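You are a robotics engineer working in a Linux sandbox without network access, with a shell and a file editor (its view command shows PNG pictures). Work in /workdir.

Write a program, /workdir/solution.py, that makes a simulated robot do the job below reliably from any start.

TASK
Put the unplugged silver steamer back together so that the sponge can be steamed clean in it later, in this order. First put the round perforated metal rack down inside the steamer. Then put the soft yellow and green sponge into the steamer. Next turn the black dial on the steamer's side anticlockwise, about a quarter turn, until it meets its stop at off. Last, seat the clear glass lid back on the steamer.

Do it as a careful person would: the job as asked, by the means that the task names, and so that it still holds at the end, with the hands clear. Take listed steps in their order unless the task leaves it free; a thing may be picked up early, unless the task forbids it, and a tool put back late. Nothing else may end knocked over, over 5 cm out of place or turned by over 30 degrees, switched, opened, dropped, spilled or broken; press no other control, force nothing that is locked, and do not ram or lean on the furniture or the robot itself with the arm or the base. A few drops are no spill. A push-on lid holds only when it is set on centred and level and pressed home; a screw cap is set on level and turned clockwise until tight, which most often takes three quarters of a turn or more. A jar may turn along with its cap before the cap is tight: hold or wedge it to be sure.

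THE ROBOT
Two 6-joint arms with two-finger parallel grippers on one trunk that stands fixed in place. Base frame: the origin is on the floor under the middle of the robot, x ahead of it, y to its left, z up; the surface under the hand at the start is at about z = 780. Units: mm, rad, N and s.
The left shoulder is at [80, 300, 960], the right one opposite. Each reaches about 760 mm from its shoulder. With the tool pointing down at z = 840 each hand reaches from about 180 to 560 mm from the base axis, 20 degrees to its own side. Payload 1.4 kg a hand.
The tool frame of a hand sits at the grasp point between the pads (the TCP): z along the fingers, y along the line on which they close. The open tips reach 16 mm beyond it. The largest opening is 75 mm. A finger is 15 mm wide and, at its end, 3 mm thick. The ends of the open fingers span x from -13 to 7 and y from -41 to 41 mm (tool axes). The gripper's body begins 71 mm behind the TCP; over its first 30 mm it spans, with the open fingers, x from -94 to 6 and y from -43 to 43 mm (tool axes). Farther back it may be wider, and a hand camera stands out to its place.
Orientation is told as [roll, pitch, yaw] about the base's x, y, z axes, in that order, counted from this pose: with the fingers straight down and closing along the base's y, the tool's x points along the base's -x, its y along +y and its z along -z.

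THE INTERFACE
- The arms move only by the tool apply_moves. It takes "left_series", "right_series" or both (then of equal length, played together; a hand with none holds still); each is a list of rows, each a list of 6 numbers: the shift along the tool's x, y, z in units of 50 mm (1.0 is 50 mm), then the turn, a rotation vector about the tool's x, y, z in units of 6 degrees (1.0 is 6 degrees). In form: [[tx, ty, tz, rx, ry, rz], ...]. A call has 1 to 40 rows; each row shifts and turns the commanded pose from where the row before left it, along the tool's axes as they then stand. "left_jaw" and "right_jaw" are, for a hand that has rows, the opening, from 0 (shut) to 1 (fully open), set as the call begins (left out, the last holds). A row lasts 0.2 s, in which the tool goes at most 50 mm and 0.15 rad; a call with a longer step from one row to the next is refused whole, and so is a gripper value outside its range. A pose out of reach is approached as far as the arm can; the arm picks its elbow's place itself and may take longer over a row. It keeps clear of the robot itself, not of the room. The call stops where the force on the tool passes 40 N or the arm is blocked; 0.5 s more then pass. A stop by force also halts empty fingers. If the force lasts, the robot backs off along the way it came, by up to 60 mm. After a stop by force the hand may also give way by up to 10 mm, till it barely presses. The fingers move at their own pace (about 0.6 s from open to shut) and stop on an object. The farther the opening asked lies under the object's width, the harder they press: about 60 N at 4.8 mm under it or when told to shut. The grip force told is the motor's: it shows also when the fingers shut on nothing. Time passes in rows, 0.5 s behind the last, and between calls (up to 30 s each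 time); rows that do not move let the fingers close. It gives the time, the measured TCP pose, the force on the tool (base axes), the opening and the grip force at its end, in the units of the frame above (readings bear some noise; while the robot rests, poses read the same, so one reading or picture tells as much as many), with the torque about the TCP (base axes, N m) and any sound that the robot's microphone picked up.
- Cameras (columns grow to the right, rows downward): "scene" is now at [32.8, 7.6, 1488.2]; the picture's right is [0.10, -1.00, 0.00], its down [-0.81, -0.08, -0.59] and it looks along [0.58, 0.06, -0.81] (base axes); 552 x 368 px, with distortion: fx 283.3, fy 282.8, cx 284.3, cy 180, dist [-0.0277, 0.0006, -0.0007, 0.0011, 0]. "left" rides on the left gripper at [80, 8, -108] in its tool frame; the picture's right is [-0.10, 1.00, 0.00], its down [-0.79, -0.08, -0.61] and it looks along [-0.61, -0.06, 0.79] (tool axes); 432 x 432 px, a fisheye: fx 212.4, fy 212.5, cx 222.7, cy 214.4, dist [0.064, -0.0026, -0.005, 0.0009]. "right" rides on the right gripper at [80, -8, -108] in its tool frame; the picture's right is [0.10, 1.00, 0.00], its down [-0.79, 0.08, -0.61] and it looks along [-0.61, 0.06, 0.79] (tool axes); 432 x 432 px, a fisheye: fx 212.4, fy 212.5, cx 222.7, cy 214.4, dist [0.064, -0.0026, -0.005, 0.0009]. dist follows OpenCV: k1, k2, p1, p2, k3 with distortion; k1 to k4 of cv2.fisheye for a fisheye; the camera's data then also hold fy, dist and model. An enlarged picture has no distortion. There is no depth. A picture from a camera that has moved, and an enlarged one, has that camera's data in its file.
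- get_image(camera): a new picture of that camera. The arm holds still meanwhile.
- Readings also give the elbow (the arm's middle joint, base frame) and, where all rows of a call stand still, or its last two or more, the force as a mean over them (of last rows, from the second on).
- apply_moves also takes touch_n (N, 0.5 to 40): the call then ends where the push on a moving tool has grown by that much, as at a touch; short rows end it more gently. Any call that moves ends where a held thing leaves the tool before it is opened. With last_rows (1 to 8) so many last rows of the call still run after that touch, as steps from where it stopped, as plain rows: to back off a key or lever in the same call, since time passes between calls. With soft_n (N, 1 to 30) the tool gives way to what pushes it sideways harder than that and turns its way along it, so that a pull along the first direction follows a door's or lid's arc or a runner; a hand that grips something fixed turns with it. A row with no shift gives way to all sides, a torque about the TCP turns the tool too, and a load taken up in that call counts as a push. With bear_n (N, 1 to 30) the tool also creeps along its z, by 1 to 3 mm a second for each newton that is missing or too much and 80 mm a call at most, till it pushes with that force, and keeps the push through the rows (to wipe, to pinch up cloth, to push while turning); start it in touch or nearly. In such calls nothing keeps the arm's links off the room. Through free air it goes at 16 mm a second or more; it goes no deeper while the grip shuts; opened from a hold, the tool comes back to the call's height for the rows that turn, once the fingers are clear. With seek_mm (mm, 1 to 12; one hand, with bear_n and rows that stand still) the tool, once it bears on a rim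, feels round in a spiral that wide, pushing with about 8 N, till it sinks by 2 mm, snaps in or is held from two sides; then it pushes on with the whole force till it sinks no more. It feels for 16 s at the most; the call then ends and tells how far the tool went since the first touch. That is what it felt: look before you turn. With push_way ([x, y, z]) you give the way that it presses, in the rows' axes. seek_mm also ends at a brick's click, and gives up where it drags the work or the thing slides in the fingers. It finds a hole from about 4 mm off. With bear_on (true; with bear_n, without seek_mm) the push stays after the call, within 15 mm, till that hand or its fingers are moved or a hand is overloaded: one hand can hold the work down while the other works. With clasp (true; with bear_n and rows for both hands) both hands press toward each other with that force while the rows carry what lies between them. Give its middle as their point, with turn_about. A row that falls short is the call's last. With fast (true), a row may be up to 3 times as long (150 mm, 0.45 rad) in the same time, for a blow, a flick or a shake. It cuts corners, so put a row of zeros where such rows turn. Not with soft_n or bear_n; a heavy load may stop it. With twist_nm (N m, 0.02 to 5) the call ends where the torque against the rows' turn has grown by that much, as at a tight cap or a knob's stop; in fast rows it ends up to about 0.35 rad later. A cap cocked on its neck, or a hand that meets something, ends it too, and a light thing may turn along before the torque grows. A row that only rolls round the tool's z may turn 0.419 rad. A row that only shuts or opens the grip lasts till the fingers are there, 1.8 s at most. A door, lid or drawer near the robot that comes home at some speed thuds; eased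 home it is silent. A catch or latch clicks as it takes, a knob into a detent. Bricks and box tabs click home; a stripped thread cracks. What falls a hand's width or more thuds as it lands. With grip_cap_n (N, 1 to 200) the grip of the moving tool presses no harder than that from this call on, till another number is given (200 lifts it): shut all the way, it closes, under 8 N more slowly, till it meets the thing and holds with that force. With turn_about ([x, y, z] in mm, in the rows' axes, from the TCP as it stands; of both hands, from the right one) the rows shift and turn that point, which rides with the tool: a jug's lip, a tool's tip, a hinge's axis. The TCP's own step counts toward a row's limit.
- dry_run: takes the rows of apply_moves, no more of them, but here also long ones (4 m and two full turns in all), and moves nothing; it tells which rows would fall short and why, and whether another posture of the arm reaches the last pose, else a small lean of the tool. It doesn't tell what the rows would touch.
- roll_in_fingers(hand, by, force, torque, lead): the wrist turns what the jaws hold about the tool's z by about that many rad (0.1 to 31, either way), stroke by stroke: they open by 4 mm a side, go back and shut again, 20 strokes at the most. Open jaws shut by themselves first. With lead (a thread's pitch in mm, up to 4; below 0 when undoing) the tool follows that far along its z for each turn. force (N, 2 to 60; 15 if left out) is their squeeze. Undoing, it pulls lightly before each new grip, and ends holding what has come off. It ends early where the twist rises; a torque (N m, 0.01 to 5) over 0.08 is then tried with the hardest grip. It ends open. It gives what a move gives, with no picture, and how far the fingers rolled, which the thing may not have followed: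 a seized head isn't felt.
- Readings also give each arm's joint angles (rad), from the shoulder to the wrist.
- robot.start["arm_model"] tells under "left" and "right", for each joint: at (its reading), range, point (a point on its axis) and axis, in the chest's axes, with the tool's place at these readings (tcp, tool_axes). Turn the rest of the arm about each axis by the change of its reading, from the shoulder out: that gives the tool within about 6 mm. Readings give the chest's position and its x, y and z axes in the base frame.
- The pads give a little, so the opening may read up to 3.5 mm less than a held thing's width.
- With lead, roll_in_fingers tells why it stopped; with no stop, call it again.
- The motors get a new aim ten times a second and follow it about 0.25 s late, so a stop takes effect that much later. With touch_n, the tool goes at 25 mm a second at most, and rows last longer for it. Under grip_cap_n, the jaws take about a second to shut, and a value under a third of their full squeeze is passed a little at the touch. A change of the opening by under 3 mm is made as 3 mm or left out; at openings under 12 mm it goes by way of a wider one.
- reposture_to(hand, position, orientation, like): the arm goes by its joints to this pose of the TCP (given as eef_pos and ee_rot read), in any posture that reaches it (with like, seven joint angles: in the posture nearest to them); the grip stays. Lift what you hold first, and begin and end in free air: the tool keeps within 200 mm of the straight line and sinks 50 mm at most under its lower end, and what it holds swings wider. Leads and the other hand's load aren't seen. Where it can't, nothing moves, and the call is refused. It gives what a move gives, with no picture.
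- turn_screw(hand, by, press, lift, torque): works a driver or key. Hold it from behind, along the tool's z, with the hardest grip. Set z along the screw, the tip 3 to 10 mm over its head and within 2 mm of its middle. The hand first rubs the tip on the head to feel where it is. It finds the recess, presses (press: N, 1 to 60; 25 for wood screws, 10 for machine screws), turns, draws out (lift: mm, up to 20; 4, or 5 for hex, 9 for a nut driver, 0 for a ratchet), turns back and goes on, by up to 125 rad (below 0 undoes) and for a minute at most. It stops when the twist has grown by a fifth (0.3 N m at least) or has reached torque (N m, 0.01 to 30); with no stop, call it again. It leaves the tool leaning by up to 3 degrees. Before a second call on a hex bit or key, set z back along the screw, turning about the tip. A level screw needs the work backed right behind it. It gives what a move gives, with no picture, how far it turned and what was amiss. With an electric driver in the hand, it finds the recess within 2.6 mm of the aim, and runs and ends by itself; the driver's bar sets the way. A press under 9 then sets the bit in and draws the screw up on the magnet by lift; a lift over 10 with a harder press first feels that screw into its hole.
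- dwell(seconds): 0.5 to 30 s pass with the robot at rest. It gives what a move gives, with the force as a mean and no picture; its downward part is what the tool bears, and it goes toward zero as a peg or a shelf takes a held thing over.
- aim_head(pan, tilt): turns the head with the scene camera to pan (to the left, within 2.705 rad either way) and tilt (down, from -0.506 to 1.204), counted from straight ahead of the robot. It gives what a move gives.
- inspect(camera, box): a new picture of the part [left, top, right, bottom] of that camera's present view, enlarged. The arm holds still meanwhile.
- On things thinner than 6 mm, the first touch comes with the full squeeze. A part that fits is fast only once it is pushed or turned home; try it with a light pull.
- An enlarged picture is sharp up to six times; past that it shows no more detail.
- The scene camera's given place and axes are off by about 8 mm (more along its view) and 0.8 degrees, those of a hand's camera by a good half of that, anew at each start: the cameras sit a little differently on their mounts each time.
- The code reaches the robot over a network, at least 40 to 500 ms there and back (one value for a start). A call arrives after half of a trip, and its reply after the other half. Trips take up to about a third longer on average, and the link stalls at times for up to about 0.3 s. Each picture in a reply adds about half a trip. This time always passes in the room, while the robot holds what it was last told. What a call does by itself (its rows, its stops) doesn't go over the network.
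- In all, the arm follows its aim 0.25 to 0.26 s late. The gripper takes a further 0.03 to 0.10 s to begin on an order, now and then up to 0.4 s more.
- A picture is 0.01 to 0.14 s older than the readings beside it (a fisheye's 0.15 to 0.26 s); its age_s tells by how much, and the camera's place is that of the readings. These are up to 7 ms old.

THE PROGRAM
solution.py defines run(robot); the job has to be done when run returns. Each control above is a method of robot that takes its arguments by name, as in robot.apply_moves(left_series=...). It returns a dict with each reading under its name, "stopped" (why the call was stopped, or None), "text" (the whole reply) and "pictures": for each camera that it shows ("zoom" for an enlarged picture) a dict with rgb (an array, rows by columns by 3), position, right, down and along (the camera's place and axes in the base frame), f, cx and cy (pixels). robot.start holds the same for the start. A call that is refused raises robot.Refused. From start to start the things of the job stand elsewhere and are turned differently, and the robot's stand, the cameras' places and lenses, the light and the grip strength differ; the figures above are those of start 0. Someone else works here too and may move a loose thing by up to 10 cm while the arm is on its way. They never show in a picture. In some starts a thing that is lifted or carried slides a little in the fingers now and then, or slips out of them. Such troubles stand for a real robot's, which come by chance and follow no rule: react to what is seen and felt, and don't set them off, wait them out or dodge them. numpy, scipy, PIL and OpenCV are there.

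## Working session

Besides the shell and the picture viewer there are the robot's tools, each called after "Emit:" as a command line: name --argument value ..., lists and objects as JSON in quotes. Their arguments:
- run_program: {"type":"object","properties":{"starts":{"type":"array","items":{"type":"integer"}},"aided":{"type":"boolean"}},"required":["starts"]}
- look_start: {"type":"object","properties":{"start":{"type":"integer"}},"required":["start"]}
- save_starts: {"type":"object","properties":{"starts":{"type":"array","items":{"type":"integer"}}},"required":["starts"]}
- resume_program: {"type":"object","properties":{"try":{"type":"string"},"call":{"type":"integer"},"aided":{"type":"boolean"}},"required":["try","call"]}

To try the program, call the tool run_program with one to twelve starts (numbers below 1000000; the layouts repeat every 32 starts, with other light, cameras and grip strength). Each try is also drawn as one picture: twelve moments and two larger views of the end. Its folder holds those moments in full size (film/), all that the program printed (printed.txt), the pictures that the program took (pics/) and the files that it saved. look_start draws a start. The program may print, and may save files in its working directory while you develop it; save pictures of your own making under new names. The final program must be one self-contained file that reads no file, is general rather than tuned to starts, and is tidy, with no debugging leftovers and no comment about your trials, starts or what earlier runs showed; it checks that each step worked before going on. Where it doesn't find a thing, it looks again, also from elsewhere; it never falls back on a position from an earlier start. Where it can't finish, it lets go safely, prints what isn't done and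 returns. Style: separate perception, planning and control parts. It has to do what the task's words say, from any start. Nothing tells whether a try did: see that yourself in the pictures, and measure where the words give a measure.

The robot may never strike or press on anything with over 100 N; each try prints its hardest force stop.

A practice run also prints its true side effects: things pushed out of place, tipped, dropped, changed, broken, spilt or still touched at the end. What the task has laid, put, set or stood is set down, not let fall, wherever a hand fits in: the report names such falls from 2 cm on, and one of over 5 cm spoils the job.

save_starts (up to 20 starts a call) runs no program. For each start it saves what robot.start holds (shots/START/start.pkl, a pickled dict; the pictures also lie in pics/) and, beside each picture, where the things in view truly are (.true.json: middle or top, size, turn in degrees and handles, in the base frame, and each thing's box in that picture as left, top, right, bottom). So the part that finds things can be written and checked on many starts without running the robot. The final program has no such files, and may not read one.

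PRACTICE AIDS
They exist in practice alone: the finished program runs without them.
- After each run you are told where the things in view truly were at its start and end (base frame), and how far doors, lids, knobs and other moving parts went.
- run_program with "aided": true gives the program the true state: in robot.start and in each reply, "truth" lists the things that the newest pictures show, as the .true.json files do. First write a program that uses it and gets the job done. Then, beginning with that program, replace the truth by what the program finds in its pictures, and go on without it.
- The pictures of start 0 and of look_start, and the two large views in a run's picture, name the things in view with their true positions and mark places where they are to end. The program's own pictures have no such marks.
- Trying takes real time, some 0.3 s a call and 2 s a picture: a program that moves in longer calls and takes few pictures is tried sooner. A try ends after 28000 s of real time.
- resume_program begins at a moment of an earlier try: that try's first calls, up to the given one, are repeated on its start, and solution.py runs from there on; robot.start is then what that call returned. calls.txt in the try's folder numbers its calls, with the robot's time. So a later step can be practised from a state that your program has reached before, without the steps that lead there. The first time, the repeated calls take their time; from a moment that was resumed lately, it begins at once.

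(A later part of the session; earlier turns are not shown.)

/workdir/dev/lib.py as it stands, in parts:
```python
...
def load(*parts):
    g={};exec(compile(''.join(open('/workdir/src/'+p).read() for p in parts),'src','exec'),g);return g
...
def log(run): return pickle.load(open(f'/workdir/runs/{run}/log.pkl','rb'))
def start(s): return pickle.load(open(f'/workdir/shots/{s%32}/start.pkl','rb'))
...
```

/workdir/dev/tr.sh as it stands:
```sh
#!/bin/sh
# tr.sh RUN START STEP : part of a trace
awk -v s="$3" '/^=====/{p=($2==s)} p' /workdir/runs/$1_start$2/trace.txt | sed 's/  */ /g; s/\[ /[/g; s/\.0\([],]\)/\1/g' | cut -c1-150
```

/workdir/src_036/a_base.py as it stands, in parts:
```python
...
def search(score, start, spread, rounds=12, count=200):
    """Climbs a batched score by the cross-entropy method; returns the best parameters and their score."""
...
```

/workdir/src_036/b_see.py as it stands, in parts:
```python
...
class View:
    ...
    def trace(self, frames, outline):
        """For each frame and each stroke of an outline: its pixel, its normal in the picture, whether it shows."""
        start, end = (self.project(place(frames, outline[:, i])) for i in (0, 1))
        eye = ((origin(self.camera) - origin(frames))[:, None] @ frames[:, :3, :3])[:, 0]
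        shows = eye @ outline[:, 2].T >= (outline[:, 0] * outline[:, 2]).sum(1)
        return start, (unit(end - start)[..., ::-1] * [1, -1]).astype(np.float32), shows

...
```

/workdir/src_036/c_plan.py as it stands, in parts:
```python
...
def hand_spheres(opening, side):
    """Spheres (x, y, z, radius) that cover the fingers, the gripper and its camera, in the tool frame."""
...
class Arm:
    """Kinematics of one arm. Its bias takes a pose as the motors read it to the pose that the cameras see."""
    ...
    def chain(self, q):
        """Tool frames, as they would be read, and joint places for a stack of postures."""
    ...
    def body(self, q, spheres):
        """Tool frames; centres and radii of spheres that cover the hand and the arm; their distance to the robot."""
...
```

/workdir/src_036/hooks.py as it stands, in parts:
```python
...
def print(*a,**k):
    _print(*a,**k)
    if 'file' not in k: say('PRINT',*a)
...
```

```bash
cd /workdir/dev; python sm.py 037 3; ./tr.sh 037 94 put_lid | head -120
```

```text
68 pot [553 -50] moved 9 rack [3, -1, 865] t0.0 .68/46(45) .72/44(45) .89/2(0) sponge [-18, -4, 911] t dial 209.9 lid [1, 0, 1045] t0.0
73 pot [530  38] moved 1 rack [1, -3, 865] t0.0 .45/45(45) .89/1(0) sponge [-23, -3, 911] t dial 210.0 lid [-2, 1, 1045] t0.0
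77 pot [445 -47] moved 2 rack [1, -3, 865] t0.0 .67/45(45) .93/3(1) sponge [-9, 3, 911] t dial 209.8 lid [-1, 1, 1045] t0.0
       put_lid: the lid has been moved
82 pot [603  50] moved 6 rack [2, 0, 865] t0.0 .62/43(45) .94/2(0) sponge [-15, -8, 911] t dial 210.0 lid [1, 1, 1045] t0.0
86 pot [549  -9] moved 1 rack [1, -2, 865] t0.0 .77/45(45) .75/44(45) .93/1(0) sponge [-19, -7, 911] t dial 209.9 lid [0, 1, 1045] t0.0
88 pot [567 -51] moved 7 rack [3, -1, 865] t0.0 .68/47(45) .94/2(0) sponge [-5, -19, 911] t dial 210.0 lid [-1, -1, 1045] t0.0
89 pot [503   0] moved 0 rack [1, -3, 865] t0.0 .67/55(54) .87/2(0) sponge [-15, -10, 911] t dial 209.6 lid [-1, 0, 1045] t0.0
90 pot [486 -21] moved 0 rack [0, -2, 865] t0.0 .62/44(45) .92/4(0) sponge [-7, -17, 911] t dial 210.0 lid [-2, 1, 1045] t0.0
91 pot [553  50] moved 6 rack [3, -1, 865] t0.0 .58/53(54) .94/3(3) sponge [-21, -7, 911] t dial 209.4 lid [-1, -1, 1045] t0.0
        !! 179 None [('right hand out of reach, approached as far as the arm can', "row 2 (row 2: the arm would meet 
       turn_dial: a move fell short: out of reach
        !! 195 None [('right hand out of reach, approached as far as the arm can', "row 2 (row 2: the arm would meet 
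92 pot [500 -27] moved 1 rack [1, -2, 865] t0.0 .66/46(45) .68/44(45) .92/2(0) sponge [-19, -10, 911] t dial 209.4 lid [-1, 2, 1045] t0.0
93 pot [653 100] moved 26 rack [1, 0, 865] t0.0 .88/46(45) .93/1(1) sponge [-16, -7, 911] t dial 209.6 lid [0, 0, 1045] t0.0
        !! 170 stopped in row 8 (right hand): the arm was blocked; the commanded pose is now the measured one [('stop
       return_steamer: a move fell short: stopped in row 8 (right hand): the arm was blocke
        !! 198 stopped in row 7 (right hand): the arm was blocked; the commanded pose is now the measured one [('stop
94 pot [653   0] moved 6 rack [1, -1, 865] t0.0 .75/46(46) .76/45(46) .92/2(0) sponge [-31, 0, 911] t dial 210.0 lid [-15, 1, 1051] t3.0
        !! 37 stopped in row 4 (left hand): the held thing left the tool; the commanded pose is now the measured one 
       put_rack: a move fell short: stopped in row 4 (left hand): the held thing left the t
        !! 229 stopped in row 3 (left hand): the force on the tool passed its limit at 40 N (the readings are from af
===== put_lid
 193 fit lid measure<find 0.63 [424.5 284.6 777.3] yaw 6 tilt 0.3 high 60 off [-1. -3. -3.] [0. -0. -24.]
 TRUE sponge c [616, 1, 911]
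 195 fit steamer measure<find 0.71 [646.2 1. 1019.6] yaw -179 tilt 0.3 high 101 off [-2. 1. -0.] [-0. 1. -179.]
 196 l go<reach_round_knob [381 277 881][11 27 0] lag [1 0 1] 0.3 sag [0 0 0 0 0 0] F [3 -1 0] op 70.2
 198 fit knob sight<reach_round_knob 0.61 [423.4 285.2 774.9] yaw 5 tilt 2.4 high 150 off [-1. 1. -5.] [1. 2. -6.]
 199 l reach_round_knob<seat_lid [388 276 865][13 28 0] lag [2 0 2] 0.4 sag [0 0 0 0 0 0] F [-3 3 2] op 70.2
 200 l settle<reach_round_knob [392 276 868][14 27 0] lag [-2 0 -1] 0.3 sag [0 0 0 0 0 0] F [-1 2 2] op 70.2
 201 l settle<reach_round_knob [389 277 866][14 28 0] lag [1 -1 1] 0.2 sag [0 0 0 0 0 0] F [3 -1 -1] op 70.2
 202 fit knob sight<reach_round_knob 0.58 [424.1 285. 779.7] yaw -1 tilt 0.3 high 1 off [-0. 0. -0.] [0. -0. -11.]
 203 l reach_round_knob<seat_lid [426 288 836][18 28 0] lag [2 -2 0] 0.3 sag [0 0 0 0 0 0] F [-3 0 2] op 70.2
 204 l settle<reach_round_knob [428 286 835][18 28 0] lag [0 0 1] 0.2 sag [0 0 0 0 0 0] F [-3 -1 2] op 70.2
 TRUE lid c [427, 285, 811] y -173.0 t 0
 205 l jaw grip<seat_lid [429 287 835][18 28 0] op 42.1
 TRUE lid c [407, 287, 833] y -174.0 t 4
 206 l lift<seat_lid [410 288 858][18 33 3] lag [18 -2 23] 5.8 sag [0 0 0 0 0 0] F [0 1 -7] op 42.1
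 TRUE lid c [422, 284, 889] y -173.0 t 1
 207 l lift<seat_lid [424 286 915][17 28 0] lag [4 0 1] 1.5 sag [0 -2 -2 -2 1 0] F [4 0 -8] op 42.1
 TRUE lid c [424, 282, 1149] y -174.0 t 3
 208 l lower_lid<seat_lid [427 284 1171][18 28 2] lag [3 1 1] 0.6 sag [0 -1 -2 -3 1 0] F [-2 1 -8] op 42.1
 TRUE lid c [548, 52, 1142] y 144.0 t 3
 209 l go<lower_lid [551 52 1166][-26 27 0] lag [1 -3 5] 1.7 sag [0 -1 -2 -3 1 0] F [-4 4 -8] op 42.1
 TRUE lid c [548, 49, 1144] y 142.0 t 3
 211 l settle<lower_lid [551 50 1168][-27 27 1] lag [2 0 3] 1.0 sag [0 -1 -2 -4 0 0] F [-6 3 -9] op 42.1
 212 fit held lid measure<weigh 0.45 [545.9 46.9 1109.9] yaw -37 tilt 3.4 high -52 off [-1. -4. -3.] [-2. -1. 2.]
 TRUE lid c [629, 7, 1081] y 141.0 t 6
 213 l bring_to<lower_lid [630 4 1103][-27 24 3] lag [3 0 5] 1.2 sag [0 -1 -2 -4 0 0] F [-13 7 -11] op 42.1
 TRUE lid c [635, 3, 1083] y 140.0 t 7
 214 l settle<lower_lid [636 2 1107][-27 23 2] lag [-3 2 1] 0.3 sag [0 -1 -3 -5 0 0] F [4 -2 -2] op 42.1
 215 fit held lid measure<weigh 0.50 [634.4 1.5 1050.9] yaw -41 tilt 7.1 high -28 off [-3. -2. -1.] [0. 0. -3.]
 TRUE lid c [640, 4, 1064] y 140.0 t 6
 216 l bring_to<lower_lid [639 1 1086][-28 24 2] lag [-2 1 -3] 0.9 sag [0 -1 -3 -5 0 0] F [-6 2 -7] op 42.1
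 217 fit held lid measure<weigh 0.47 [638.4 2. 1031.4] yaw -40 tilt 5.7 high -31 off [-0. -0. 0.] [-0. 0. 1.]
 TRUE lid c [642, 5, 1058] y 140.0 t 5
 218 l bring_to<lower_lid [641 1 1080][-28 25 2] lag [-3 0 -3] 0.9 sag [0 -1 -3 -5 0 0] F [-4 2 -5] op 42.1
 TRUE lid c [643, 5, 1054] y 140.0 t 5
 219 l settle<lower_lid [641 0 1077][-28 25 3] lag [-3 2 1] 0.8 sag [0 -1 -2 -4 0 0] F [2 1 -5] op 42.1
 TRUE lid c [642, 7, 1060] y 140.0 t 5
 220 l settle<lower_lid [639 1 1082][-27 25 3] lag [-1 0 -4] 0.9 sag [0 -2 -2 -3 0 0] F [-11 6 -10] op 42.1
 TRUE lid c [640, 8, 1055] y 141.0 t 2
 221 l bring_to<lower_lid [639 2 1077][-27 26 3] lag [1 -2 -13] 1.2 sag [0 -2 -2 -3 0 0] F [-2 1 -2] op 42.1
 TRUE lid c [641, 7, 1050] y 141.0 t 3
 222 l release<lower_lid [638 2 1071][-27 26 3] lag [0 0 7] 0.5 sag [0 0 0 0 0 0] F [6 -3 2] op 70.2
 223 fit held lid measure<slide_lid_home 0.45 [637.8 8. 1015.8] yaw -39 tilt 2.7 high 132 off [-8. 7. 2.] [2. 2. 1.]
 224 l jaw grip<slide_lid_home [637 2 1071][-27 26 3] op 42.9
 225 l slide_lid_home<seat_lid [638 1 1071][-27 26 3] lag [3 -2 7] 1.5 sag [0 0 0 0 0 0] F [-2 1 0] op 42.9
 226 fit held lid measure<slide_lid_home 0.43 [636.9 7.8 1016.5] yaw -38 tilt 2.7 high 134 off [-1. -0. 1.] [-0. 0. 0.]
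 TRUE lid c [644, 4, 1049] y 141.0 t 2
 227 l slide_lid_home<seat_lid [640 -2 1071][-27 26 3] lag [3 -2 7] 1.5 sag [0 0 0 0 0 0] F [0 1 1] op 42.9
 228 fit held lid measure<slide_lid_home 0.44 [637.9 5.1 1017.2] yaw -39 tilt 2.6 high 139 off [1. -3. 1.] [-0. 0. -1.]
 TRUE lid c [631, 10, 1051] y 145.0 t 3
 !! 229 stopped in row 3 (left hand): the force on the tool passed its limit at 40 N (the readings are from after the stop); the commanded pose is now
 229 l slide_lid_home<seat_lid [640 -2 1067][-27 26 2] lag [0 0 0] 0.1 sag [0 0 0 0 0 0] F [-5 2 1] op 41.7
PRINT put_lid: a move fell short: stopped in row 3 (left hand): the force on the tool passed its limit at 40 N (the readings are from after the stop);
 TRUE lid c [632, 8, 1051] y 145.0 t 3
 230 l jaw let_go<recover [644 -4 1065][-27 25 2] op 69.8
 231 l leave<rest [551 41 1165][-27 24 0] lag [-2 3 3] 1.9 sag [0 0 0 0 0 0] F [5 -2 4] op 69.8
 233 l go<rest [234 626 1010][62 60 -1] lag [0 1 0] 0.4 sag [0 0 0 0 0 0] F [1 2 1] op 69.8
 235 fit lid measure<find 0.13 [762.6 148.7 793.3] yaw -39 tilt 2.3 high 83 off [-17. -1. 13.] [2. -0. -9.]
 236 fit lid measure<find 0.07 [159.3 -471.1 779. ] yaw -26 tilt 1.1 high 128 off [3. 3. -1.] [1. 1. 4.]
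 237 fit lid measure<find 0.08 [157.5 461.9 786.7] yaw -4 tilt 1.4 high -44 off [2. -6. 7.] [-1. -1. -34.]
 240 fit lid measure<find 0.11 [783.9 174.9 792.5] yaw -62 tilt 2.6 high 128 off [10. 19. 12.] [2. 2. -32.]
 241 fit lid measure<find 0.07 [155.6 -453.4 791. ] yaw -25 tilt 0.7 high 174 off [-0. 15. 11.] [0. 1. 5.]
 242 fit lid measure<find 0.08 [268.8 -365.8 770.8] yaw 1 tilt 1.5 high -113 off [-1. -6. -9.] [-2. 0. -29.]
 245 fit lid measure<find 0.11 [788.2 142.9 771.9] yaw 3 tilt 2.6 high 106 off [8. -1. -8.] [3. -0. 33.]
 246 fit lid measure<find 0.09 [159.7 464.5 782.1] yaw -58 tilt 0.4 high -139 off [4. 3. 2.] [-0. 0. -28.]
 247 fit lid measure<find 0.09 [166.1 559.1 778.8] yaw 1 tilt 2.0 high -115 off [-20. 7. -1.] [-2. 1. 31.]
 250 fit lid measure<find_lid_on_steamer 0.55 [626.2 9. 1017.3] yaw 146 tilt 3.4 high 148 off [-20. 8. 4.] [1. 3. -36.]
 251 l go<reach_round_knob [590 28 1116][-27 25 0] lag [-1 0 -2] 0.5 sag [0 0 0 0 0 0] F [2 0 1] op 69.8
 253 fit knob sight<reach_round_knob 0.61 [627.9 11.1 1018. ] yaw -23 tilt 3.6 high 118 off [2. 2. 1.] [2. -1. 5.]
 254 l reach_round_knob<seat_lid [596 25 1100][-28 25 0] lag [0 0 0] 0.1 sag [0 0 0 0 0 0] F [3 -2 2] op 69.8
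 255 fit knob sight<reach_round_knob 0.53 [626. 10.9 1018.3] yaw -29 tilt 3.8 high 146 off [-0. 2. 1.] [0. 0. -1.]
 256 l reach_round_knob<seat_lid [632 5 1073][-28 24 0] lag [1 1 -3] 0.2 sag [0 0 0 0 0 0] F [-7 4 -3] op 69.8
 257 l settle<reach_round_knob [633 6 1071][-28 23 0] lag [-1 0 -1] 0.3 sag [0 0 0 0 0 0] F [7 -4 4] op 69.8
 258 fit held lid measure<slide_lid_home 0.39 [624. 9.3 1019.6] yaw 146 tilt 3.8 high 141 off [-2. 0. 2.] [1. 0. 0.]
 TRUE lid c [631, 6, 1050] y 145.0 t 3
 259 l jaw grip<slide_lid_home [634 6 1069][-27 23 0] op 43.3
 TRUE lid c [632, 6, 1050] y 145.0 t 3
 260 l slide_lid_home<seat_lid [634 5 1069][-27 24 0] lag [1 -2 1] 0.3 sag [0 0 0 0 0 0] F [-7 4 0] op 43.3
 261 fit held lid measure<slide_lid_home 0.41 [622.1 7.2 1020.9] yaw 146 tilt 3.8 high 146 off [-2. -2. 1.] [-0. 0. -0.]
 TRUE lid c [632, 5, 1050] y 145.0 t 3
 262 l slide_lid_home<seat_lid [634 4 1069][-27 24 0] lag [4 -3 1] 1.0 sag [0 0 0 0 0 0] F [-8 4 -1] op 43.3
 263 fit held lid measure<slide_lid_home 0.41 [622.6 5.7 1020.3] yaw 144 tilt 3.7 high 153 off [1. -1. -1.] [-1. 0. -1.]
 TRUE lid c [632, 3, 1051] y 144.0 t 4
 264 l slide_lid_home<seat_lid [635 2 1070][-27 24 0] lag [6 -3 1] 1.6 sag [0 0 0 0 0 0] F [-10 6 -1] op 43.3
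 265 fit held lid measure<slide_lid_home 0.38 [624. 3.6 1019.7] yaw 146 tilt 3.9 high 163 off [1. -2. -1.] [-0. 0. 1.]
 266 l slide_lid_home<seat_lid [636 3 1069][-27 25 0] lag [9 -5 1] 2.4 sag [0 0 0 0 0 0] F [-9 3 0] op 43.3
 267 fit held lid measure<slide_lid_home 0.39 [624.8 3.1 1019.2] yaw 145 tilt 3.9 high 165 off [1. -0. -0.] [-0. 0. -0.]
 TRUE lid c [632, 3, 1051] y 144.0 t 3
 268 l release<slide_lid_home [637 2 1068][-27 25 0] lag [-1 1 2] 0.0 sag [0 0 0 0 0 0] F [2 -2 0] op 70.2
 269 l jaw let_go<seat_lid [637 2 1068][-27 25 0] op 70.2
 270 l leave<seat_lid [589 26 1116][-27 25 0] lag [-1 1 4] 0.3 sag [0 0 0 0 0 0] F [6 -3 3] op 70.2
 271 l go<rest [235 626 1008][62 60 -1] lag [-1 1 2] 0.3 sag [0 0 0 0 0 0] F [3 3 2] op 70.2
 273 fit lid measure<find_lid_on_steamer 0.55 [627.2 2.8 1016.9] yaw 144 tilt 3.3 high 169 off [-19. 2. 3.] [-0. 3. -38.]
PRINT put_lid: the lid is not down on its seat
 275 fit lid measure<find 0.07 [158.5 -469.1 783.9] yaw -11 tilt 0.6 high -156 off [2. 5. 4.] [-0. 1. 19.]
 276 fit lid measure<find 0.11 [772.3 148.7 792.1] yaw -34 tilt 2.9 high 159 off [-2. -1. 12.] [1. 3. -4.]
 277 fit lid measure<find 0.08 [157.3 466.2 784.8] yaw -10 tilt 1.4 high 87 off [1. -2. 5.] [1. 0. -40.]
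 280 fit lid measure<find 0.10 [790.2 170.6 810.8] yaw -11 tilt 1.6 high -131 off [16. 15. 31.] [-1. 1. 19.]
 281 fit lid measure<find 0.08 [134.6 -471.3 778.4] yaw -65 tilt 1.7 high -136 off [-21. -3. -2.] [-1. 1. -35.]
 282 fit lid measure<find 0.09 [746.9 -115.2 791.5] yaw 12 tilt 1.6 high -52 off [9. -25. 12.] [-1. -1. 12.]
 285 fit lid measure<find 0.08 [745. -110. 777.1] yaw -20 tilt 2.0 high -85 off [7. -8. -3.] [-2. -1. -20.]
 286 fit lid measure<find 0.10 [773.9 139.9 794.9] yaw 0 tilt 0.5 high 19 off [-0. -4. 15.] [0. -1. 30.]
 287 fit lid measure<find 0.09 [158.9 465.5 780.5] yaw -59 tilt 1.4 high 176 off [3. 4. 0.] [-0. 1. -29.]
 290 fit lid measure<find_lid_on_steamer 0.55 [627.1 2.9 1017. ] yaw 144 tilt 3.3 high 170 off [-19. 2. 4.] [-0. 3. -37.]
 291 l go<reach_round_knob [591 24 1117][-28 25 0] lag [0 0 -3] 0.5 sag [0 0 0 0 0 0] F [-5 3 -2] op 70.2
 293 fit knob sight<reach_round_knob 0.59 [628.5 5.2 1018.2] yaw -24 tilt 3.4 high 138 off [1. 2. 1.] [2. -1. 3.]
 294 l reach_round_knob<seat_lid [597 20 1096][-28 25 0] lag [1 0 2] 0.3 sag [0 0 0 0 0 0] F [-5 3 -2] op 70.2
 295 fit knob sight<reach_round_knob 0.53 [627. 3.7 1017.2] yaw -28 tilt 2.3 high -176 off [-0. 1. 0.] [-1. -1. -1.]
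 296 l reach_round_knob<seat_lid [633 0 1074][-28 24 0] lag [1 1 -3] 0.3 sag [0 0 0 0 0 0] F [-6 3 -2] op 70.2
 297 l settle<reach_round_knob [635 1 1070][-28 24 0] lag [-2 0 0] 0.2 sag [0 0 0 0 0 0] F [-11 5 -5] op 70.2
 298 fit held lid measure<slide_lid_home 0.38 [624.3 3.3 1019.9] yaw 144 tilt 3.6 high 163 off [-3. 0. 3.] [0. 0. -0.]
 TRUE lid c [631, 1, 1051] y 144.0 t 3
 299 l jaw grip<slide_lid_home [637 0 1066][-28 24 0] op 42.9
 TRUE lid c [632, 1, 1051] y 144.0 t 3
 300 l slide_lid_home<seat_lid [638 1 1066][-28 25 0] lag [-1 -2 4] 0.6 sag [0 0 0 0 0 0] F [-8 3 0] op 42.9
 301 fit held lid measure<slide_lid_home 0.39 [624. 1.2 1019.9] yaw 144 tilt 3.6 high 167 off [-0. -2. 0.] [-0. 0. -0.]
 302 l slide_lid_home<seat_lid [639 1 1066][-28 25 0] lag [2 -3 4] 1.4 sag [0 0 0 0 0 0] F [-10 4 0] op 42.9
 303 fit held lid measure<slide_lid_home 0.39 [624.6 1.4 1019.5] yaw 144 tilt 3.5 high 167 off [1. 0. -0.] [0. -0. 1.]
 304 l slide_lid_home<seat_lid [639 2 1066][-28 25 0] lag [6 -4 4] 2.2 sag [0 0 0 0 0 0] F [-11 6 -1] op 42.9
```

View /workdir/runs/037_start94/film.png

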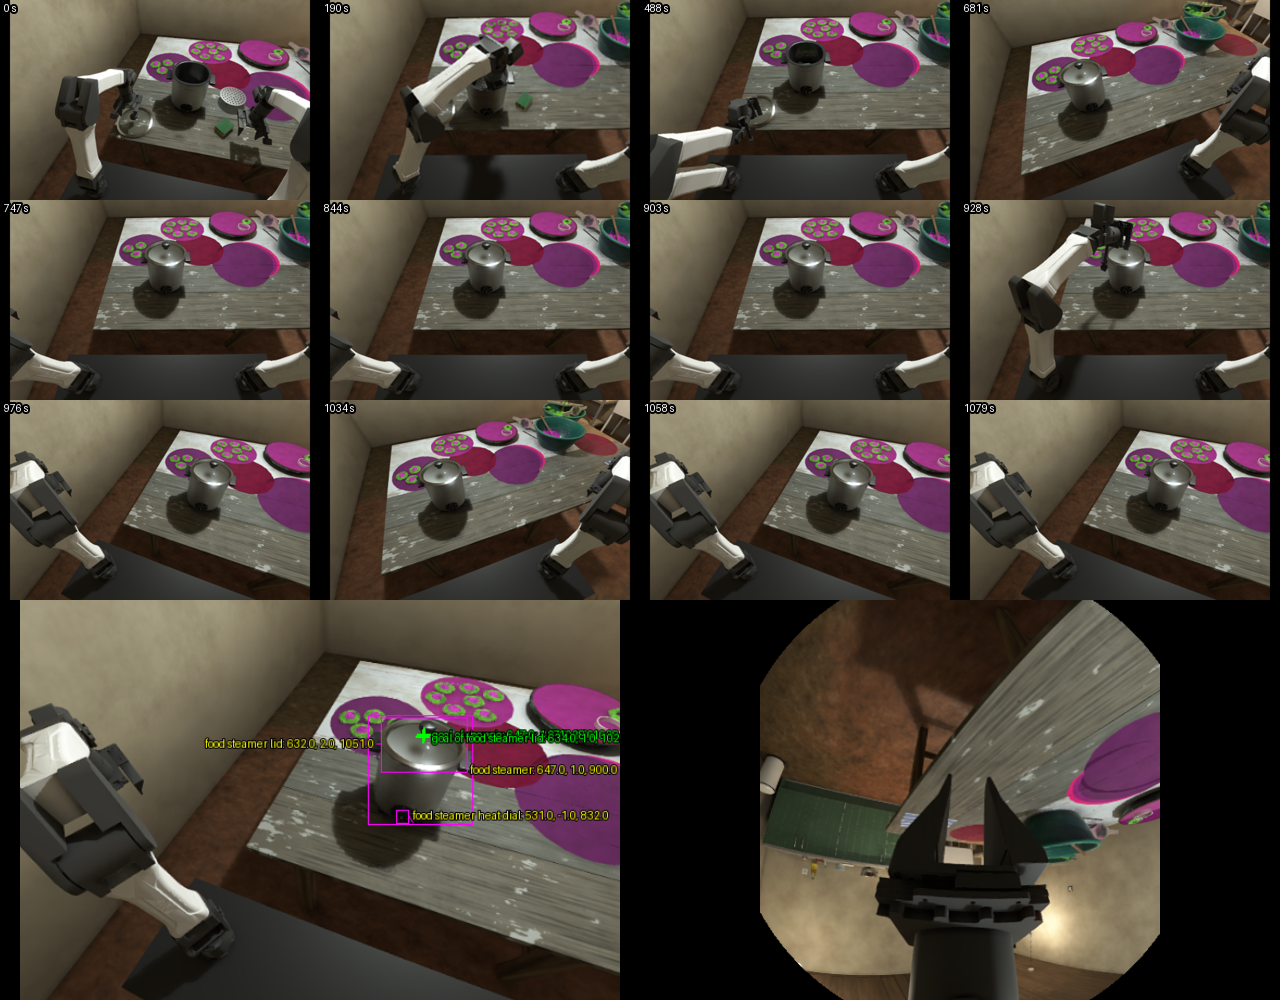

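```bash
cd /workdir/dev; ./tr.sh 037 91 turn_dial | grep -v TRUE | head -60; grep -h "out of reach" ../runs/037_start91/trace.txt | cut -c1-400; echo; ./tr.sh 037 93 return_steamer | grep -v "fit\|TRUE" | head -50; ./tr.sh 037 77 put_lid | head -14
```

```text
===== turn_dial
 168 fit steamer measure<find 0.73 [557.7 48.6 1019.7] yaw 179 tilt 0.6 high 69 off [-0. 1. -0.] [1. 0. -91.]
 plan_dial 11
 plan_dial 9
 169 r go<read_dial [388 54 894][0 41 8] lag [-1 -3 -2] 0.4 sag [0 0 0 0 0 0] F [-1 -3 0] op 27.4
 dial_turn 0.65 turn -5
 plan_dial 9
 172 r go<twist [386 54 869][3 12 90] lag [0 0 1] 0.4 sag [0 0 0 0 0 0] F [0 0 1] op 27.4
 175 fit dial sight<twist 0.61 [431.7 62.7 840.3] yaw -91 tilt 90.2 high -1 off [-11. 11. 8.] [5. -0. -0.]
 plan_dial 12
 176 r twist<turn_dial [400 52 838][10 11 90] lag [0 2 -4] 3.5 sag [0 0 0 0 0 0] F [-1 -1 3] op 27.4
 177 r settle<twist [400 53 838][10 11 91] lag [1 2 -4] 3.1 sag [-1 1 0 -2 -2 0] F [-1 0 3] op 27.4
 178 r settle<twist [400 53 838][10 11 91] lag [1 2 -4] 3.1 sag [-1 3 0 -4 -5 0] F [-1 0 2] op 27.4
 !! 179 None [('right hand out of reach, approached as far as the arm can', "row 2 (row 2: the arm would meet the robot's body; short by 4.0 mm and 0.
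 179 r settle<twist [400 53 838][10 11 91] lag [0 0 0] 0.0 sag [0 0 0 0 0 0] F [-1 0 2] op 27.4
PRINT turn_dial: a move fell short: out of reach
 180 r leave<rest [399 44 859][2 12 87] lag [-2 0 3] 0.4 sag [0 0 0 0 0 0] F [1 -1 -2] op 27.4
 182 r go<rest [234 -627 1009][-62 60 0] lag [0 1 1] 0.2 sag [0 0 0 0 0 0] F [2 -2 2] op 27.4
 184 fit steamer measure<find 0.73 [557.8 48.6 1019.6] yaw 179 tilt 0.6 high 68 off [-0. 1. -0.] [1. 0. -91.]
 plan_dial 11
 plan_dial 9
 185 r go<read_dial [387 52 892][-1 41 8] lag [0 -1 1] 0.3 sag [0 0 0 0 0 0] F [-1 -4 -1] op 27.4
 dial_turn 0.65 turn -4
 plan_dial 9
 188 r go<twist [387 52 870][3 11 90] lag [-1 2 0] 0.3 sag [0 0 0 0 0 0] F [-1 0 2] op 27.4
 191 fit dial sight<twist 0.63 [431.9 62.6 840.1] yaw -92 tilt 90.2 high -2 off [-11. 11. 8.] [5. -0. -1.]
 plan_dial 12
 192 r twist<turn_dial [401 51 839][10 11 90] lag [0 4 -5] 3.4 sag [0 0 0 0 0 0] F [-1 -1 2] op 27.4
 193 r settle<twist [401 50 839][10 11 90] lag [0 4 -5] 3.4 sag [0 2 0 -2 -2 0] F [-1 0 2] op 27.4
 194 r settle<twist [401 50 839][10 11 90] lag [0 4 -5] 3.4 sag [-1 4 -1 -4 -5 0] F [0 0 3] op 27.4
 !! 195 None [('right hand out of reach, approached as far as the arm can', "row 2 (row 2: the arm would meet the robot's body; short by 4.0 mm and 0.
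 195 r settle<twist [401 50 839][10 11 90] lag [0 0 0] 0.1 sag [0 0 0 0 0 0] F [-1 0 3] op 27.4
PRINT turn_dial: a move fell short: out of reach
 196 r leave<rest [399 44 857][3 12 87] lag [-1 1 5] 0.5 sag [0 0 0 0 0 0] F [1 0 -3] op 27.4
 198 r go<rest [233 -625 1008][-62 60 0] lag [1 -1 2] 0.4 sag [0 0 0 0 0 0] F [2 -3 0] op 27.4
 200 fit steamer measure<find 0.73 [557.7 48.6 1019.7] yaw 179 tilt 0.7 high 69 off [-0. 1. -0.] [1. 0. -91.]
 plan_dial 11
 plan_dial 9
 201 r go<read_dial [386 51 891][-1 41 8] lag [1 0 1] 0.4 sag [0 0 0 0 0 0] F [-2 -4 0] op 27.4
 dial_turn 0.66 turn -4
 plan_dial 9
 204 r go<twist [387 53 869][3 11 89] lag [0 1 1] 0.4 sag [0 0 0 0 0 0] F [-2 0 3] op 27.4
 207 fit dial sight<twist 0.61 [431.7 62.8 840.2] yaw -92 tilt 90.3 high -2 off [-11. 11. 8.] [4. -0. -1.]
 plan_dial 13
 208 r twist<turn_dial [400 50 838][10 11 90] lag [0 5 -4] 3.3 sag [0 0 0 0 0 0] F [-1 0 3] op 27.4
 209 r settle<twist [400 50 838][10 11 90] lag [0 5 -4] 3.3 sag [0 2 -1 -2 -2 0] F [-1 0 2] op 27.4
 210 r settle<twist [400 50 838][10 11 90] lag [0 5 -4] 3.3 sag [-1 3 -1 -4 -5 0] F [0 -1 2] op 27.4
 211 r settle<twist [400 50 838][10 11 90] lag [0 5 -4] 3.4 sag [-1 5 -2 -6 -7 1] F [0 0 2] op 27.4
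 213 fit dial sight<twist 0.59 [441.7 50.3 834.2] yaw -89 tilt 89.7 high 1 off [-1. -1. 2.] [2. 0. 2.]
 plan_dial 12
 214 r twist<turn_dial [413 53 843][0 9 90] lag [-3 1 -9] 2.5 sag [-1 5 -2 -6 -7 1] F [-1 -4 3] op 27.4
 215 r settle<twist [409 53 836][1 10 90] lag [1 1 -2] 1.7 sag [-1 6 -1 -8 -9 1] F [0 0 3] op 27.4
 216 r settle<twist [409 53 836][1 10 90] lag [1 1 -2] 1.7 sag [-1 7 -1 -9 -10 0] F [0 0 2] op 27.4
 217 r settle<twist [409 53 836][2 9 90] lag [1 1 -2] 1.4 sag [-2 7 -1 -10 -11 0] F [0 0 2] op 27.4
 218 r twist<turn_dial [425 47 830][-3 9 89] lag [2 4 4] 1.7 sag [-2 7 -1 -10 -11 0] F [-2 -1 3] op 27.4
 219 r settle<twist [427 51 835][-2 8 90] lag [0 1 -2] 0.4 sag [-2 7 -2 -11 -12 -1] F [-2 -2 4] op 27.4
 220 r jaw grip<twist [427 52 833][-2 8 89] op 9.9
 !! 221 None [('heard', 'click, click')]
 221 r twist<turn_dial [429 54 829][-9 29 -12] lag [-4 -2 10] 6.4 sag [-2 7 -2 -11 -12 -1] F [-15 -12 7] op 12.4
 222 r twist<turn_dial [430 54 831][-4 29 -2] lag [-5 -3 9] 5.0 sag [-2 7 -2 -11 -12 -1] F [-9 0 6] op 9.2
   !! 179 None [('right hand out of reach, approached as far as the arm can', "row 2 (row 2: the arm would meet the robot's body; short by 4.0 mm and 0.017 rad)")]
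PRINT turn_dial: a move fell short: out of reach
   !! 195 None [('right hand out of reach, approached as far as the arm can', "row 2 (row 2: the arm would meet the robot's body; short by 4.0 mm and 0.017 rad)")]
PRINT turn_dial: a move fell short: out of reach

===== return_steamer
 149 l go<grasp_rim [434 103 1091][8 44 0] lag [1 0 0] 0.3 sag [0 0 0 0 0 0] F [-2 4 -3] op 52.3
 151 r go<grasp_rim [455 -92 1082][8 34 0] lag [0 -1 0] 0.2 sag [0 0 0 0 0 0] F [1 -1 -4] op 52.0
 154 l grasp_rim<carry_steamer [463 108 1042][8 44 0] lag [1 0 0] 0.1 sag [0 0 0 0 0 0] F [0 0 1] op 52.3
 155 l grasp_rim<carry_steamer [482 110 1009][8 44 0] lag [2 1 -1] 0.3 sag [0 0 0 0 0 0] F [0 -1 3] op 52.3
 156 r grasp_rim<carry_steamer [489 -88 1036][8 34 0] lag [0 0 2] 0.3 sag [0 0 0 0 0 0] F [-3 -1 1] op 52.0
 157 r grasp_rim<carry_steamer [512 -84 1007][8 34 0] lag [1 0 1] 0.2 sag [0 0 0 0 0 0] F [-2 0 1] op 52.0
 158 l jaw grip<grasp_rim [483 110 1009][8 44 0] op 15.9
 159 r jaw grip<grasp_rim [512 -83 1006][7 34 1] op 15.9
 160 l both [476 110 1012][9 47 -1] lag [5 1 13] 3 V 4.0 err 43 Fz -9 op 15.9
 160 r both [508 -84 1008][7 36 1] lag [5 0 13] 3 V 4.0 err 53 Fz -12 op 15.7
 161 l both [476 110 1013][9 47 -1] lag [5 1 12] 3 V 5.3 err 51 Fz -13 op 15.9
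 161 r both [507 -84 1009][7 36 1] lag [5 1 13] 3 V 5.3 err 64 Fz -11 op 15.6
 162 l both [475 110 1014][9 47 -1] lag [6 1 11] 3 V 6.4 err 58 Fz -14 op 15.9
 162 r both [507 -84 1009][7 36 1] lag [6 1 13] 3 V 5.6 err 66 Fz -10 op 15.6
 163 l both [475 110 1014][9 47 -1] lag [6 1 11] 3 V 7.1 err 63 Fz -14 op 15.9
 163 r both [507 -84 1009][7 36 1] lag [6 1 13] 3 V 5.7 err 67 Fz -10 op 15.6
 164 l both [493 121 1014][8 47 -1] lag [11 4 10] 3 V 7.3 err 64 Fz -13 op 15.9
 164 r both [522 -73 1009][7 37 0] lag [12 4 13] 4 V 5.7 err 62 Fz -9 op 15.6
 165 l both [494 121 1015][9 47 -1] lag [10 3 10] 3 V 7.5 err 65 Fz -12 op 15.9
 165 r both [523 -73 1009][7 37 0] lag [11 3 12] 4 V 6.2 err 67 Fz -10 op 15.6
 166 l both [514 135 1015][9 47 0] lag [11 3 10] 3 V 7.5 err 67 Fz -12 op 15.9
 166 r both [543 -59 1009][8 37 0] lag [13 3 12] 4 V 6.2 err 68 Fz -8 op 15.6
 167 l both [535 149 1015][9 47 -1] lag [12 3 10] 3 V 7.4 err 67 Fz -10 op 15.9
 167 r both [565 -47 1010][7 36 0] lag [13 4 11] 5 V 6.2 err 69 Fz -8 op 15.6
 168 l both [556 161 1014][9 46 -1] lag [13 4 10] 4 V 7.2 err 68 Fz -12 op 15.9
 168 r both [585 -34 1010][8 36 0] lag [14 4 11] 5 V 6.0 err 70 Fz -9 op 15.6
 169 l both [575 175 1014][8 46 -1] lag [16 4 11] 4 V 7.0 err 69 Fz -12 op 15.9
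 169 r both [605 -21 1010][8 35 0] lag [16 5 11] 5 V 5.8 err 70 Fz -6 op 15.6
 !! 170 stopped in row 8 (right hand): the arm was blocked; the commanded pose is now the measured one [('stopped in row 8 (right hand)', 'the arm was
 170 l both [595 186 1012][8 47 -1] lag [0 0 0] 0 V 6.8 err 0 Fz 1 op 15.7
 170 r both [624 -10 1008][7 34 1] lag [0 0 0] 0 V 5.6 err 0 Fz 0 op 15.7
 171 l both [595 185 1010][8 46 -2] lag [0 0 -15] 2 V 6.8 err 20 Fz 7 op 15.7
 171 r both [625 -10 1007][7 33 1] lag [0 0 -14] 1 V 5.6 err 20 Fz 7 op 15.7
 172 l both [595 186 1011][8 46 -2] lag [0 0 -1] 0 V 6.8 err 6 Fz 2 op 15.7
 172 r both [625 -10 1008][7 33 1] lag [0 0 -1] 0 V 5.6 err 7 Fz 1 op 15.7
 173 l jaw let_go<release_rim [595 184 1012][7 46 -3] op 51.7
 174 l leave<release_rim [548 179 1093][7 45 -2] lag [-1 -1 2] 0.3 sag [0 0 0 0 0 0] F [1 1 -2] op 51.7
 175 r jaw let_go<release_rim [625 -10 1008][7 33 1] op 51.7
 176 r leave<release_rim [567 -17 1076][8 33 1] lag [-1 0 4] 0.5 sag [0 0 0 0 0 0] F [5 3 2] op 51.7
 178 l go<rest [234 626 1009][61 60 0] lag [0 1 1] 0.4 sag [0 0 0 0 0 0] F [3 3 2] op 51.7
 180 r go<rest [234 -625 1008][-62 60 0] lag [0 -1 2] 0.4 sag [0 0 0 0 0 0] F [3 -3 2] op 51.7
PRINT return_steamer: a move fell short: stopped in row 8 (right hand): the arm was blocked; the commanded pose is now the measured one
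 183 l go<grasp_rim [548 174 1092][8 44 -1] lag [0 0 -1] 0.3 sag [0 0 0 0 0 0] F [-8 4 -6] op 51.7
 185 r go<grasp_rim [570 -21 1086][8 33 0] lag [-1 -1 -4] 0.8 sag [0 0 0 0 0 0] F [-6 -5 -4] op 51.7
 188 l grasp_rim<carry_steamer [577 178 1043][8 44 0] lag [1 1 -1] 0.2 sag [0 0 0 0 0 0] F [0 -1 2] op 51.7
 189 l grasp_rim<carry_steamer [596 182 1008][8 45 0] lag [2 -1 0] 0.1 sag [0 0 0 0 0 0] F [2 -2 3] op 51.7
 190 r grasp_rim<carry_steamer [603 -17 1040][8 34 0] lag [0 0 -2] 0.2 sag [0 0 0 0 0 0] F [0 0 1] op 51.7
 191 r grasp_rim<carry_steamer [626 -14 1011][8 34 0] lag [0 0 -3] 0.1 sag [0 0 0 0 0 0] F [-6 -4 -3] op 51.7
 192 l jaw grip<grasp_rim [597 182 1008][8 45 0] op 16.0
===== put_lid
 128 fit lid measure<find 0.67 [371.9 236.7 778.6] yaw 1 tilt 0.2 high 99 off [-0. -3. -1.] [0. 0. 1.]
 130 fit steamer measure<find 0.58 [441. -49.3 1022.3] yaw 130 tilt 1.2 high 82 off [-3. 5. 2.] [0. 2. -170.]
 TRUE lid c [309, 239, 811] y -89.0 t 0
 131 l go<reach_round_knob [359 276 879][-70 33 0] lag [-1 0 3] 0.3 sag [0 0 0 0 0 0] F [0 0 0] op 70.0
 133 fit lid measure<shifted 0.66 [307.1 237.5 778.5] yaw 2 tilt 0.3 high 128 off [-1. 1. -1.] [0. 0. 1.]
PRINT put_lid: the lid has been moved
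 134 l go<rest [233 628 1010][62 60 0] lag [0 -1 0] 0.2 sag [0 0 0 0 0 0] F [0 0 -2] op 70.0
 136 fit lid measure<find 0.69 [307. 237.4 778.7] yaw 1 tilt 0.3 high 146 off [1. -3. -1.] [0. 0. 1.]
 138 fit steamer measure<find 0.59 [440.8 -49.2 1022.4] yaw -50 tilt 1.2 high 85 off [-3. 5. 2.] [1. -0. 10.]
 139 l go<reach_round_knob [294 280 879][-70 29 0] lag [0 -1 3] 0.2 sag [0 0 0 0 0 0] F [2 4 0] op 70.0
 141 fit knob sight<reach_round_knob 0.50 [305.2 241.4 771.6] yaw -64 tilt 1.9 high 100 off [-2. 4. -8.] [2. 0. 6.]
 142 l reach_round_knob<seat_lid [304 272 867][-82 30 -1] lag [-1 -1 0] 0.1 sag [0 0 0 0 0 0] F [-4 -1 2] op 70.0
 143 fit knob sight<reach_round_knob 0.58 [306. 238.3 780.9] yaw -71 tilt 0.5 high -103 off [-1. 1. 1.] [-1. 0. -2.]
```

```bash
cd /workdir/dev; python - <<'E'
import glob,re
import numpy as np
S=[];R=[]
for f in sorted(glob.glob('../runs/03[0-7]_*/trace.txt')):
    z=None
    for l in open(f):
        m=re.match(r'\s+TRUE lid c \[(.*?)\].* t (\S+)',l)
        if m: z=float(m[1].split(',')[2]);t=float(m[2])
        m=re.search(r'fit lid measure<find_lid_on_steamer (\S+) \[.*?\] yaw \S+ tilt (\S+) high \S+ off \[(.*?)\]',l)
        if m and z:
            o=np.array(m[3].split(),float);(S if z<1046.5 and t<1 else R).append((float(m[2]),o[2],np.hypot(*o[:2]),f[8:20]))
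print(len(S),np.percentile([s[0] for s in S],[50,90,99,100]),np.percentile([s[1] for s in S],[0,50,90,100]),np.percentile([s[2] for s in S],[50,90,100]))
for r in R: print(r)
E
```

```text
136 [0.1 0.2 0.4 1.1] [-20.  -2.  -1.  -1.] [2.         4.06155281 8.        ]
(2.3, np.float64(4.0), np.float64(12.083045973594572), '031_start44/')
(2.2, np.float64(4.0), np.float64(12.083045973594572), '031_start44/')
(1.9, np.float64(2.0), np.float64(1.0), '031_start44/')
(2.0, np.float64(2.0), np.float64(1.0), '031_start44/')
(2.7, np.float64(4.0), np.float64(8.246211251235321), '031_start44/')
(1.9, np.float64(2.0), np.float64(3.1622776601683795), '031_start44/')
(1.9, np.float64(2.0), np.float64(3.1622776601683795), '031_start44/')
(1.8, np.float64(3.0), np.float64(9.055385138137417), '031_start44/')
(1.7, np.float64(3.0), np.float64(8.06225774829855), '031_start44/')
(4.4, np.float64(3.0), np.float64(22.20360331117452), '031_start52/')
(4.4, np.float64(3.0), np.float64(22.20360331117452), '031_start52/')
(2.0, np.float64(1.0), np.float64(1.0), '031_start52/')
(1.9, np.float64(1.0), np.float64(0.0), '031_start52/')
(1.9, np.float64(2.0), np.float64(1.4142135623730951), '032_start33/')
(1.9, np.float64(2.0), np.float64(1.4142135623730951), '032_start33/')
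(1.9, np.float64(3.0), np.float64(2.8284271247461903), '032_start33/')
(2.0, np.float64(1.0), np.float64(1.0), '032_start35/')
(1.9, np.float64(2.0), np.float64(1.0), '032_start35/')
(2.1, np.float64(2.0), np.float64(2.23606797749979), '032_start35/')
(2.0, np.float64(2.0), np.float64(1.0), '032_start44/')
(2.0, np.float64(2.0), np.float64(1.0), '032_start44/')
(2.2, np.float64(3.0), np.float64(2.0), '032_start44/')
(2.2, np.float64(3.0), np.float64(2.0), '032_start44/')
(2.3, np.float64(3.0), np.float64(3.1622776601683795), '032_start46/')
(2.3, np.float64(3.0), np.float64(3.605551275463989), '032_start46/')
(1.8, np.float64(3.0), np.float64(1.0), '032_start46/')
(1.8, np.float64(3.0), np.float64(1.0), '032_start46/')
(2.5, np.float64(4.0), np.float64(7.0710678118654755), '032_start46/')
(2.5, np.float64(4.0), np.float64(7.0710678118654755), '032_start46/')
(2.3, np.float64(2.0), np.float64(3.605551275463989), '032_start52/')
(2.3, np.float64(3.0), np.float64(3.605551275463989), '032_start52/')
(1.9, np.float64(1.0), np.float64(1.0), '032_start52/')
(1.9, np.float64(1.0), np.float64(1.0), '032_start52/')
(2.0, np.float64(2.0), np.float64(2.23606797749979), '032_start52/')
(2.0, np.float64(2.0), np.float64(2.23606797749979), '032_start52/')
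(2.5, np.float64(2.0), np.float64(10.816653826391969), '032_start52/')
(2.1, np.float64(3.0), np.float64(6.324555320336759), '032_start60/')
(1.8, np.float64(2.0), np.float64(2.8284271247461903), '032_start83/')
(1.9, np.float64(1.0), np.float64(2.8284271247461903), '032_start83/')
(1.9, np.float64(1.0), np.float64(2.8284271247461903), '032_start83/')
(1.9, np.float64(1.0), np.float64(4.242640687119285), '032_start83/')
(1.9, np.float64(2.0), np.float64(4.242640687119285), '032_start83/')
(2.1, np.float64(2.0), np.float64(4.123105625617661), '032_start87/')
(2.1, np.float64(2.0), np.float64(4.123105625617661), '032_start87/')
(1.8, np.float64(1.0), np.float64(1.4142135623730951), '032_start87/')
(1.8, np.float64(1.0), np.float64(1.4142135623730951), '032_start87/')
(2.2, np.float64(3.0), np.float64(8.246211251235321), '033_start83/')
(2.8, np.float64(4.0), np.float64(14.866068747318506), '033_start83/')
(4.7, np.float64(5.0), np.float64(27.16615541441225), '034_start47/')
(2.8, np.float64(4.0), np.float64(18.027756377319946), '034_start47/')
(2.0, np.float64(3.0), np.float64(3.1622776601683795), '035_start76/')
(2.0, np.float64(3.0), np.float64(3.1622776601683795), '035_start76/')
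(3.4, np.float64(4.0), np.float64(21.540659228538015), '037_start94/')
(3.3, np.float64(3.0), np.float64(19.1049731745428), '037_start94/')
(3.3, np.float64(4.0), np.float64(19.1049731745428), '037_start94/')
(3.3, np.float64(3.0), np.float64(19.0), '037_start94/')
(3.3, np.float64(3.0), np.float64(19.0), '037_start94/')
(3.3, np.float64(3.0), np.float64(19.0), '037_start94/')
(3.3, np.float64(4.0), np.float64(19.0), '037_start94/')
(3.3, np.float64(3.0), np.float64(20.0), '037_start94/')
(3.3, np.float64(3.0), np.float64(20.0), '037_start94/')
(3.3, np.float64(3.0), np.float64(19.0), '037_start94/')
(3.3, np.float64(3.0), np.float64(20.0), '037_start94/')
(3.3, np.float64(3.0), np.float64(19.0), '037_start94/')
(3.3, np.float64(4.0), np.float64(19.0), '037_start94/')
(3.3, np.float64(4.0), np.float64(19.0), '037_start94/')
(3.3, np.float64(3.0), np.float64(19.026297590440446), '037_start94/')
(3.3, np.float64(3.0), np.float64(19.026297590440446), '037_start94/')
```

```bash
cd /workdir/dev; cat lib.py; grep -l "would meet the robot" ../runs/0[23]*/trace.txt; python - <<'E'
from lib import *
import pickle
L=pickle.load(open('/workdir/runs/037_start91/log.pkl','rb'))
st=pickle.load(open('/workdir/shots/27/start.pkl','rb'))
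arm=Arm(st,'right')
for e in L:
    if e['n'] in (175,212,213):
        q=np.array(e['readings']['right_joint angles'])[Arm.JOINTS]
        T,p,r,d=arm.body(q[None],hand_spheres(27,-1))
        g=(d-r)[0];i=np.argsort(g)[:5];print(e['n'],np.degrees(q).round(),i,len(g),g[i].round(),p[0,i].round())
        print(arm.chain(q[None])[1][0].round())
E
```

```text
import sys,pickle,json,glob,os,numpy as np,cv2
def load(*parts):
    g={};exec(compile(''.join(open('/workdir/src/'+p).read() for p in parts),'src','exec'),g);return g
def pic(run,n):
    f=[f for f in glob.glob(f'/workdir/runs/{run}/pics/{n:03d}_*.png')][0]
    c=json.load(open(f[:-4]+'.json'));c['rgb']=cv2.imread(f)[...,::-1].copy();return c
def log(run): return pickle.load(open(f'/workdir/runs/{run}/log.pkl','rb'))
def start(s): return pickle.load(open(f'/workdir/shots/{s%32}/start.pkl','rb'))
def runs(p): return sorted((os.path.basename(r) for r in glob.glob(f'/workdir/runs/{p}_start*')),key=lambda r:int(r.split('start')[1]))
def sheet(ims,cols,size,out='/workdir/dev/v.png'):
    o=[]
    for t,i in ims:
        k=size/max(i.shape[:2]);i=cv2.resize(np.ascontiguousarray(i),None,fx=k,fy=k,interpolation=cv2.INTER_AREA if k<1 else cv2.INTER_CUBIC);cv2.putText(i,t,(3,12),0,.42,(255,255,0));o.append(i)
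    H=max(i.shape[0] for i in o);W=max(i.shape[1] for i in o);S=np.zeros((H*((len(o)+cols-1)//cols),W*cols,3),'uint8')
    for k,i in enumerate(o): S[H*(k//cols):H*(k//cols)+i.shape[0],W*(k%cols):W*(k%cols)+i.shape[1]]=i
    cv2.imwrite(out,S[...,::-1])
def gam(i,g=.7): return (255*(i/255)**g).astype('uint8')
np.set_printoptions(precision=1,suppress=True,linewidth=200)
def pics(run,*tags):
    fs=[f for f in sorted(glob.glob(f'/workdir/runs/{run}/pics/*.png')) if not os.path.basename(f).startswith('000_')]
    out=[]
    for e,f in zip(log(run),fs):
        if tags and e['tag'] not in tags: continue
        c=json.load(open(f[:-4]+'.json'));c['rgb']=cv2.imread(f)[...,::-1].copy();out.append((e,c))
    return out
def draw(view,T,outline,col=(255,255,0),im=None,k=2):
    if im is None: im=cv2.resize(gam(np.array(view.data['rgb'])),None,fx=k,fy=k,interpolation=cv2.INTER_CUBIC)
    P=outline[:,0]@T[:3,:3].T+T[:3,3]
    for u,v in view.project(P):
        if abs(u)<3000 and abs(v)<3000: cv2.circle(im,(int((u+.5)*k-.5),int((v+.5)*k-.5)),1,col,-1)
    return im
def truth(s,name):
    t={}
    for c in('left','right','scene'):
        for x in json.load(open(f'/workdir/shots/{s%32}/pics/000_{c}.true.json'))['things']: t[x['name']]=x
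    return t[{'rack':'steaming rack','steamer':'food steamer','sponge':'sponge','dial':'food steamer heat dial','lid':'food steamer lid'}[name]]
../runs/034_start59/trace.txt
../runs/037_start91/trace.txtTraceback (most recent call last):
  File "<stdin>", line 5, in <module>
NameError: name 'Arm' is not defined
```

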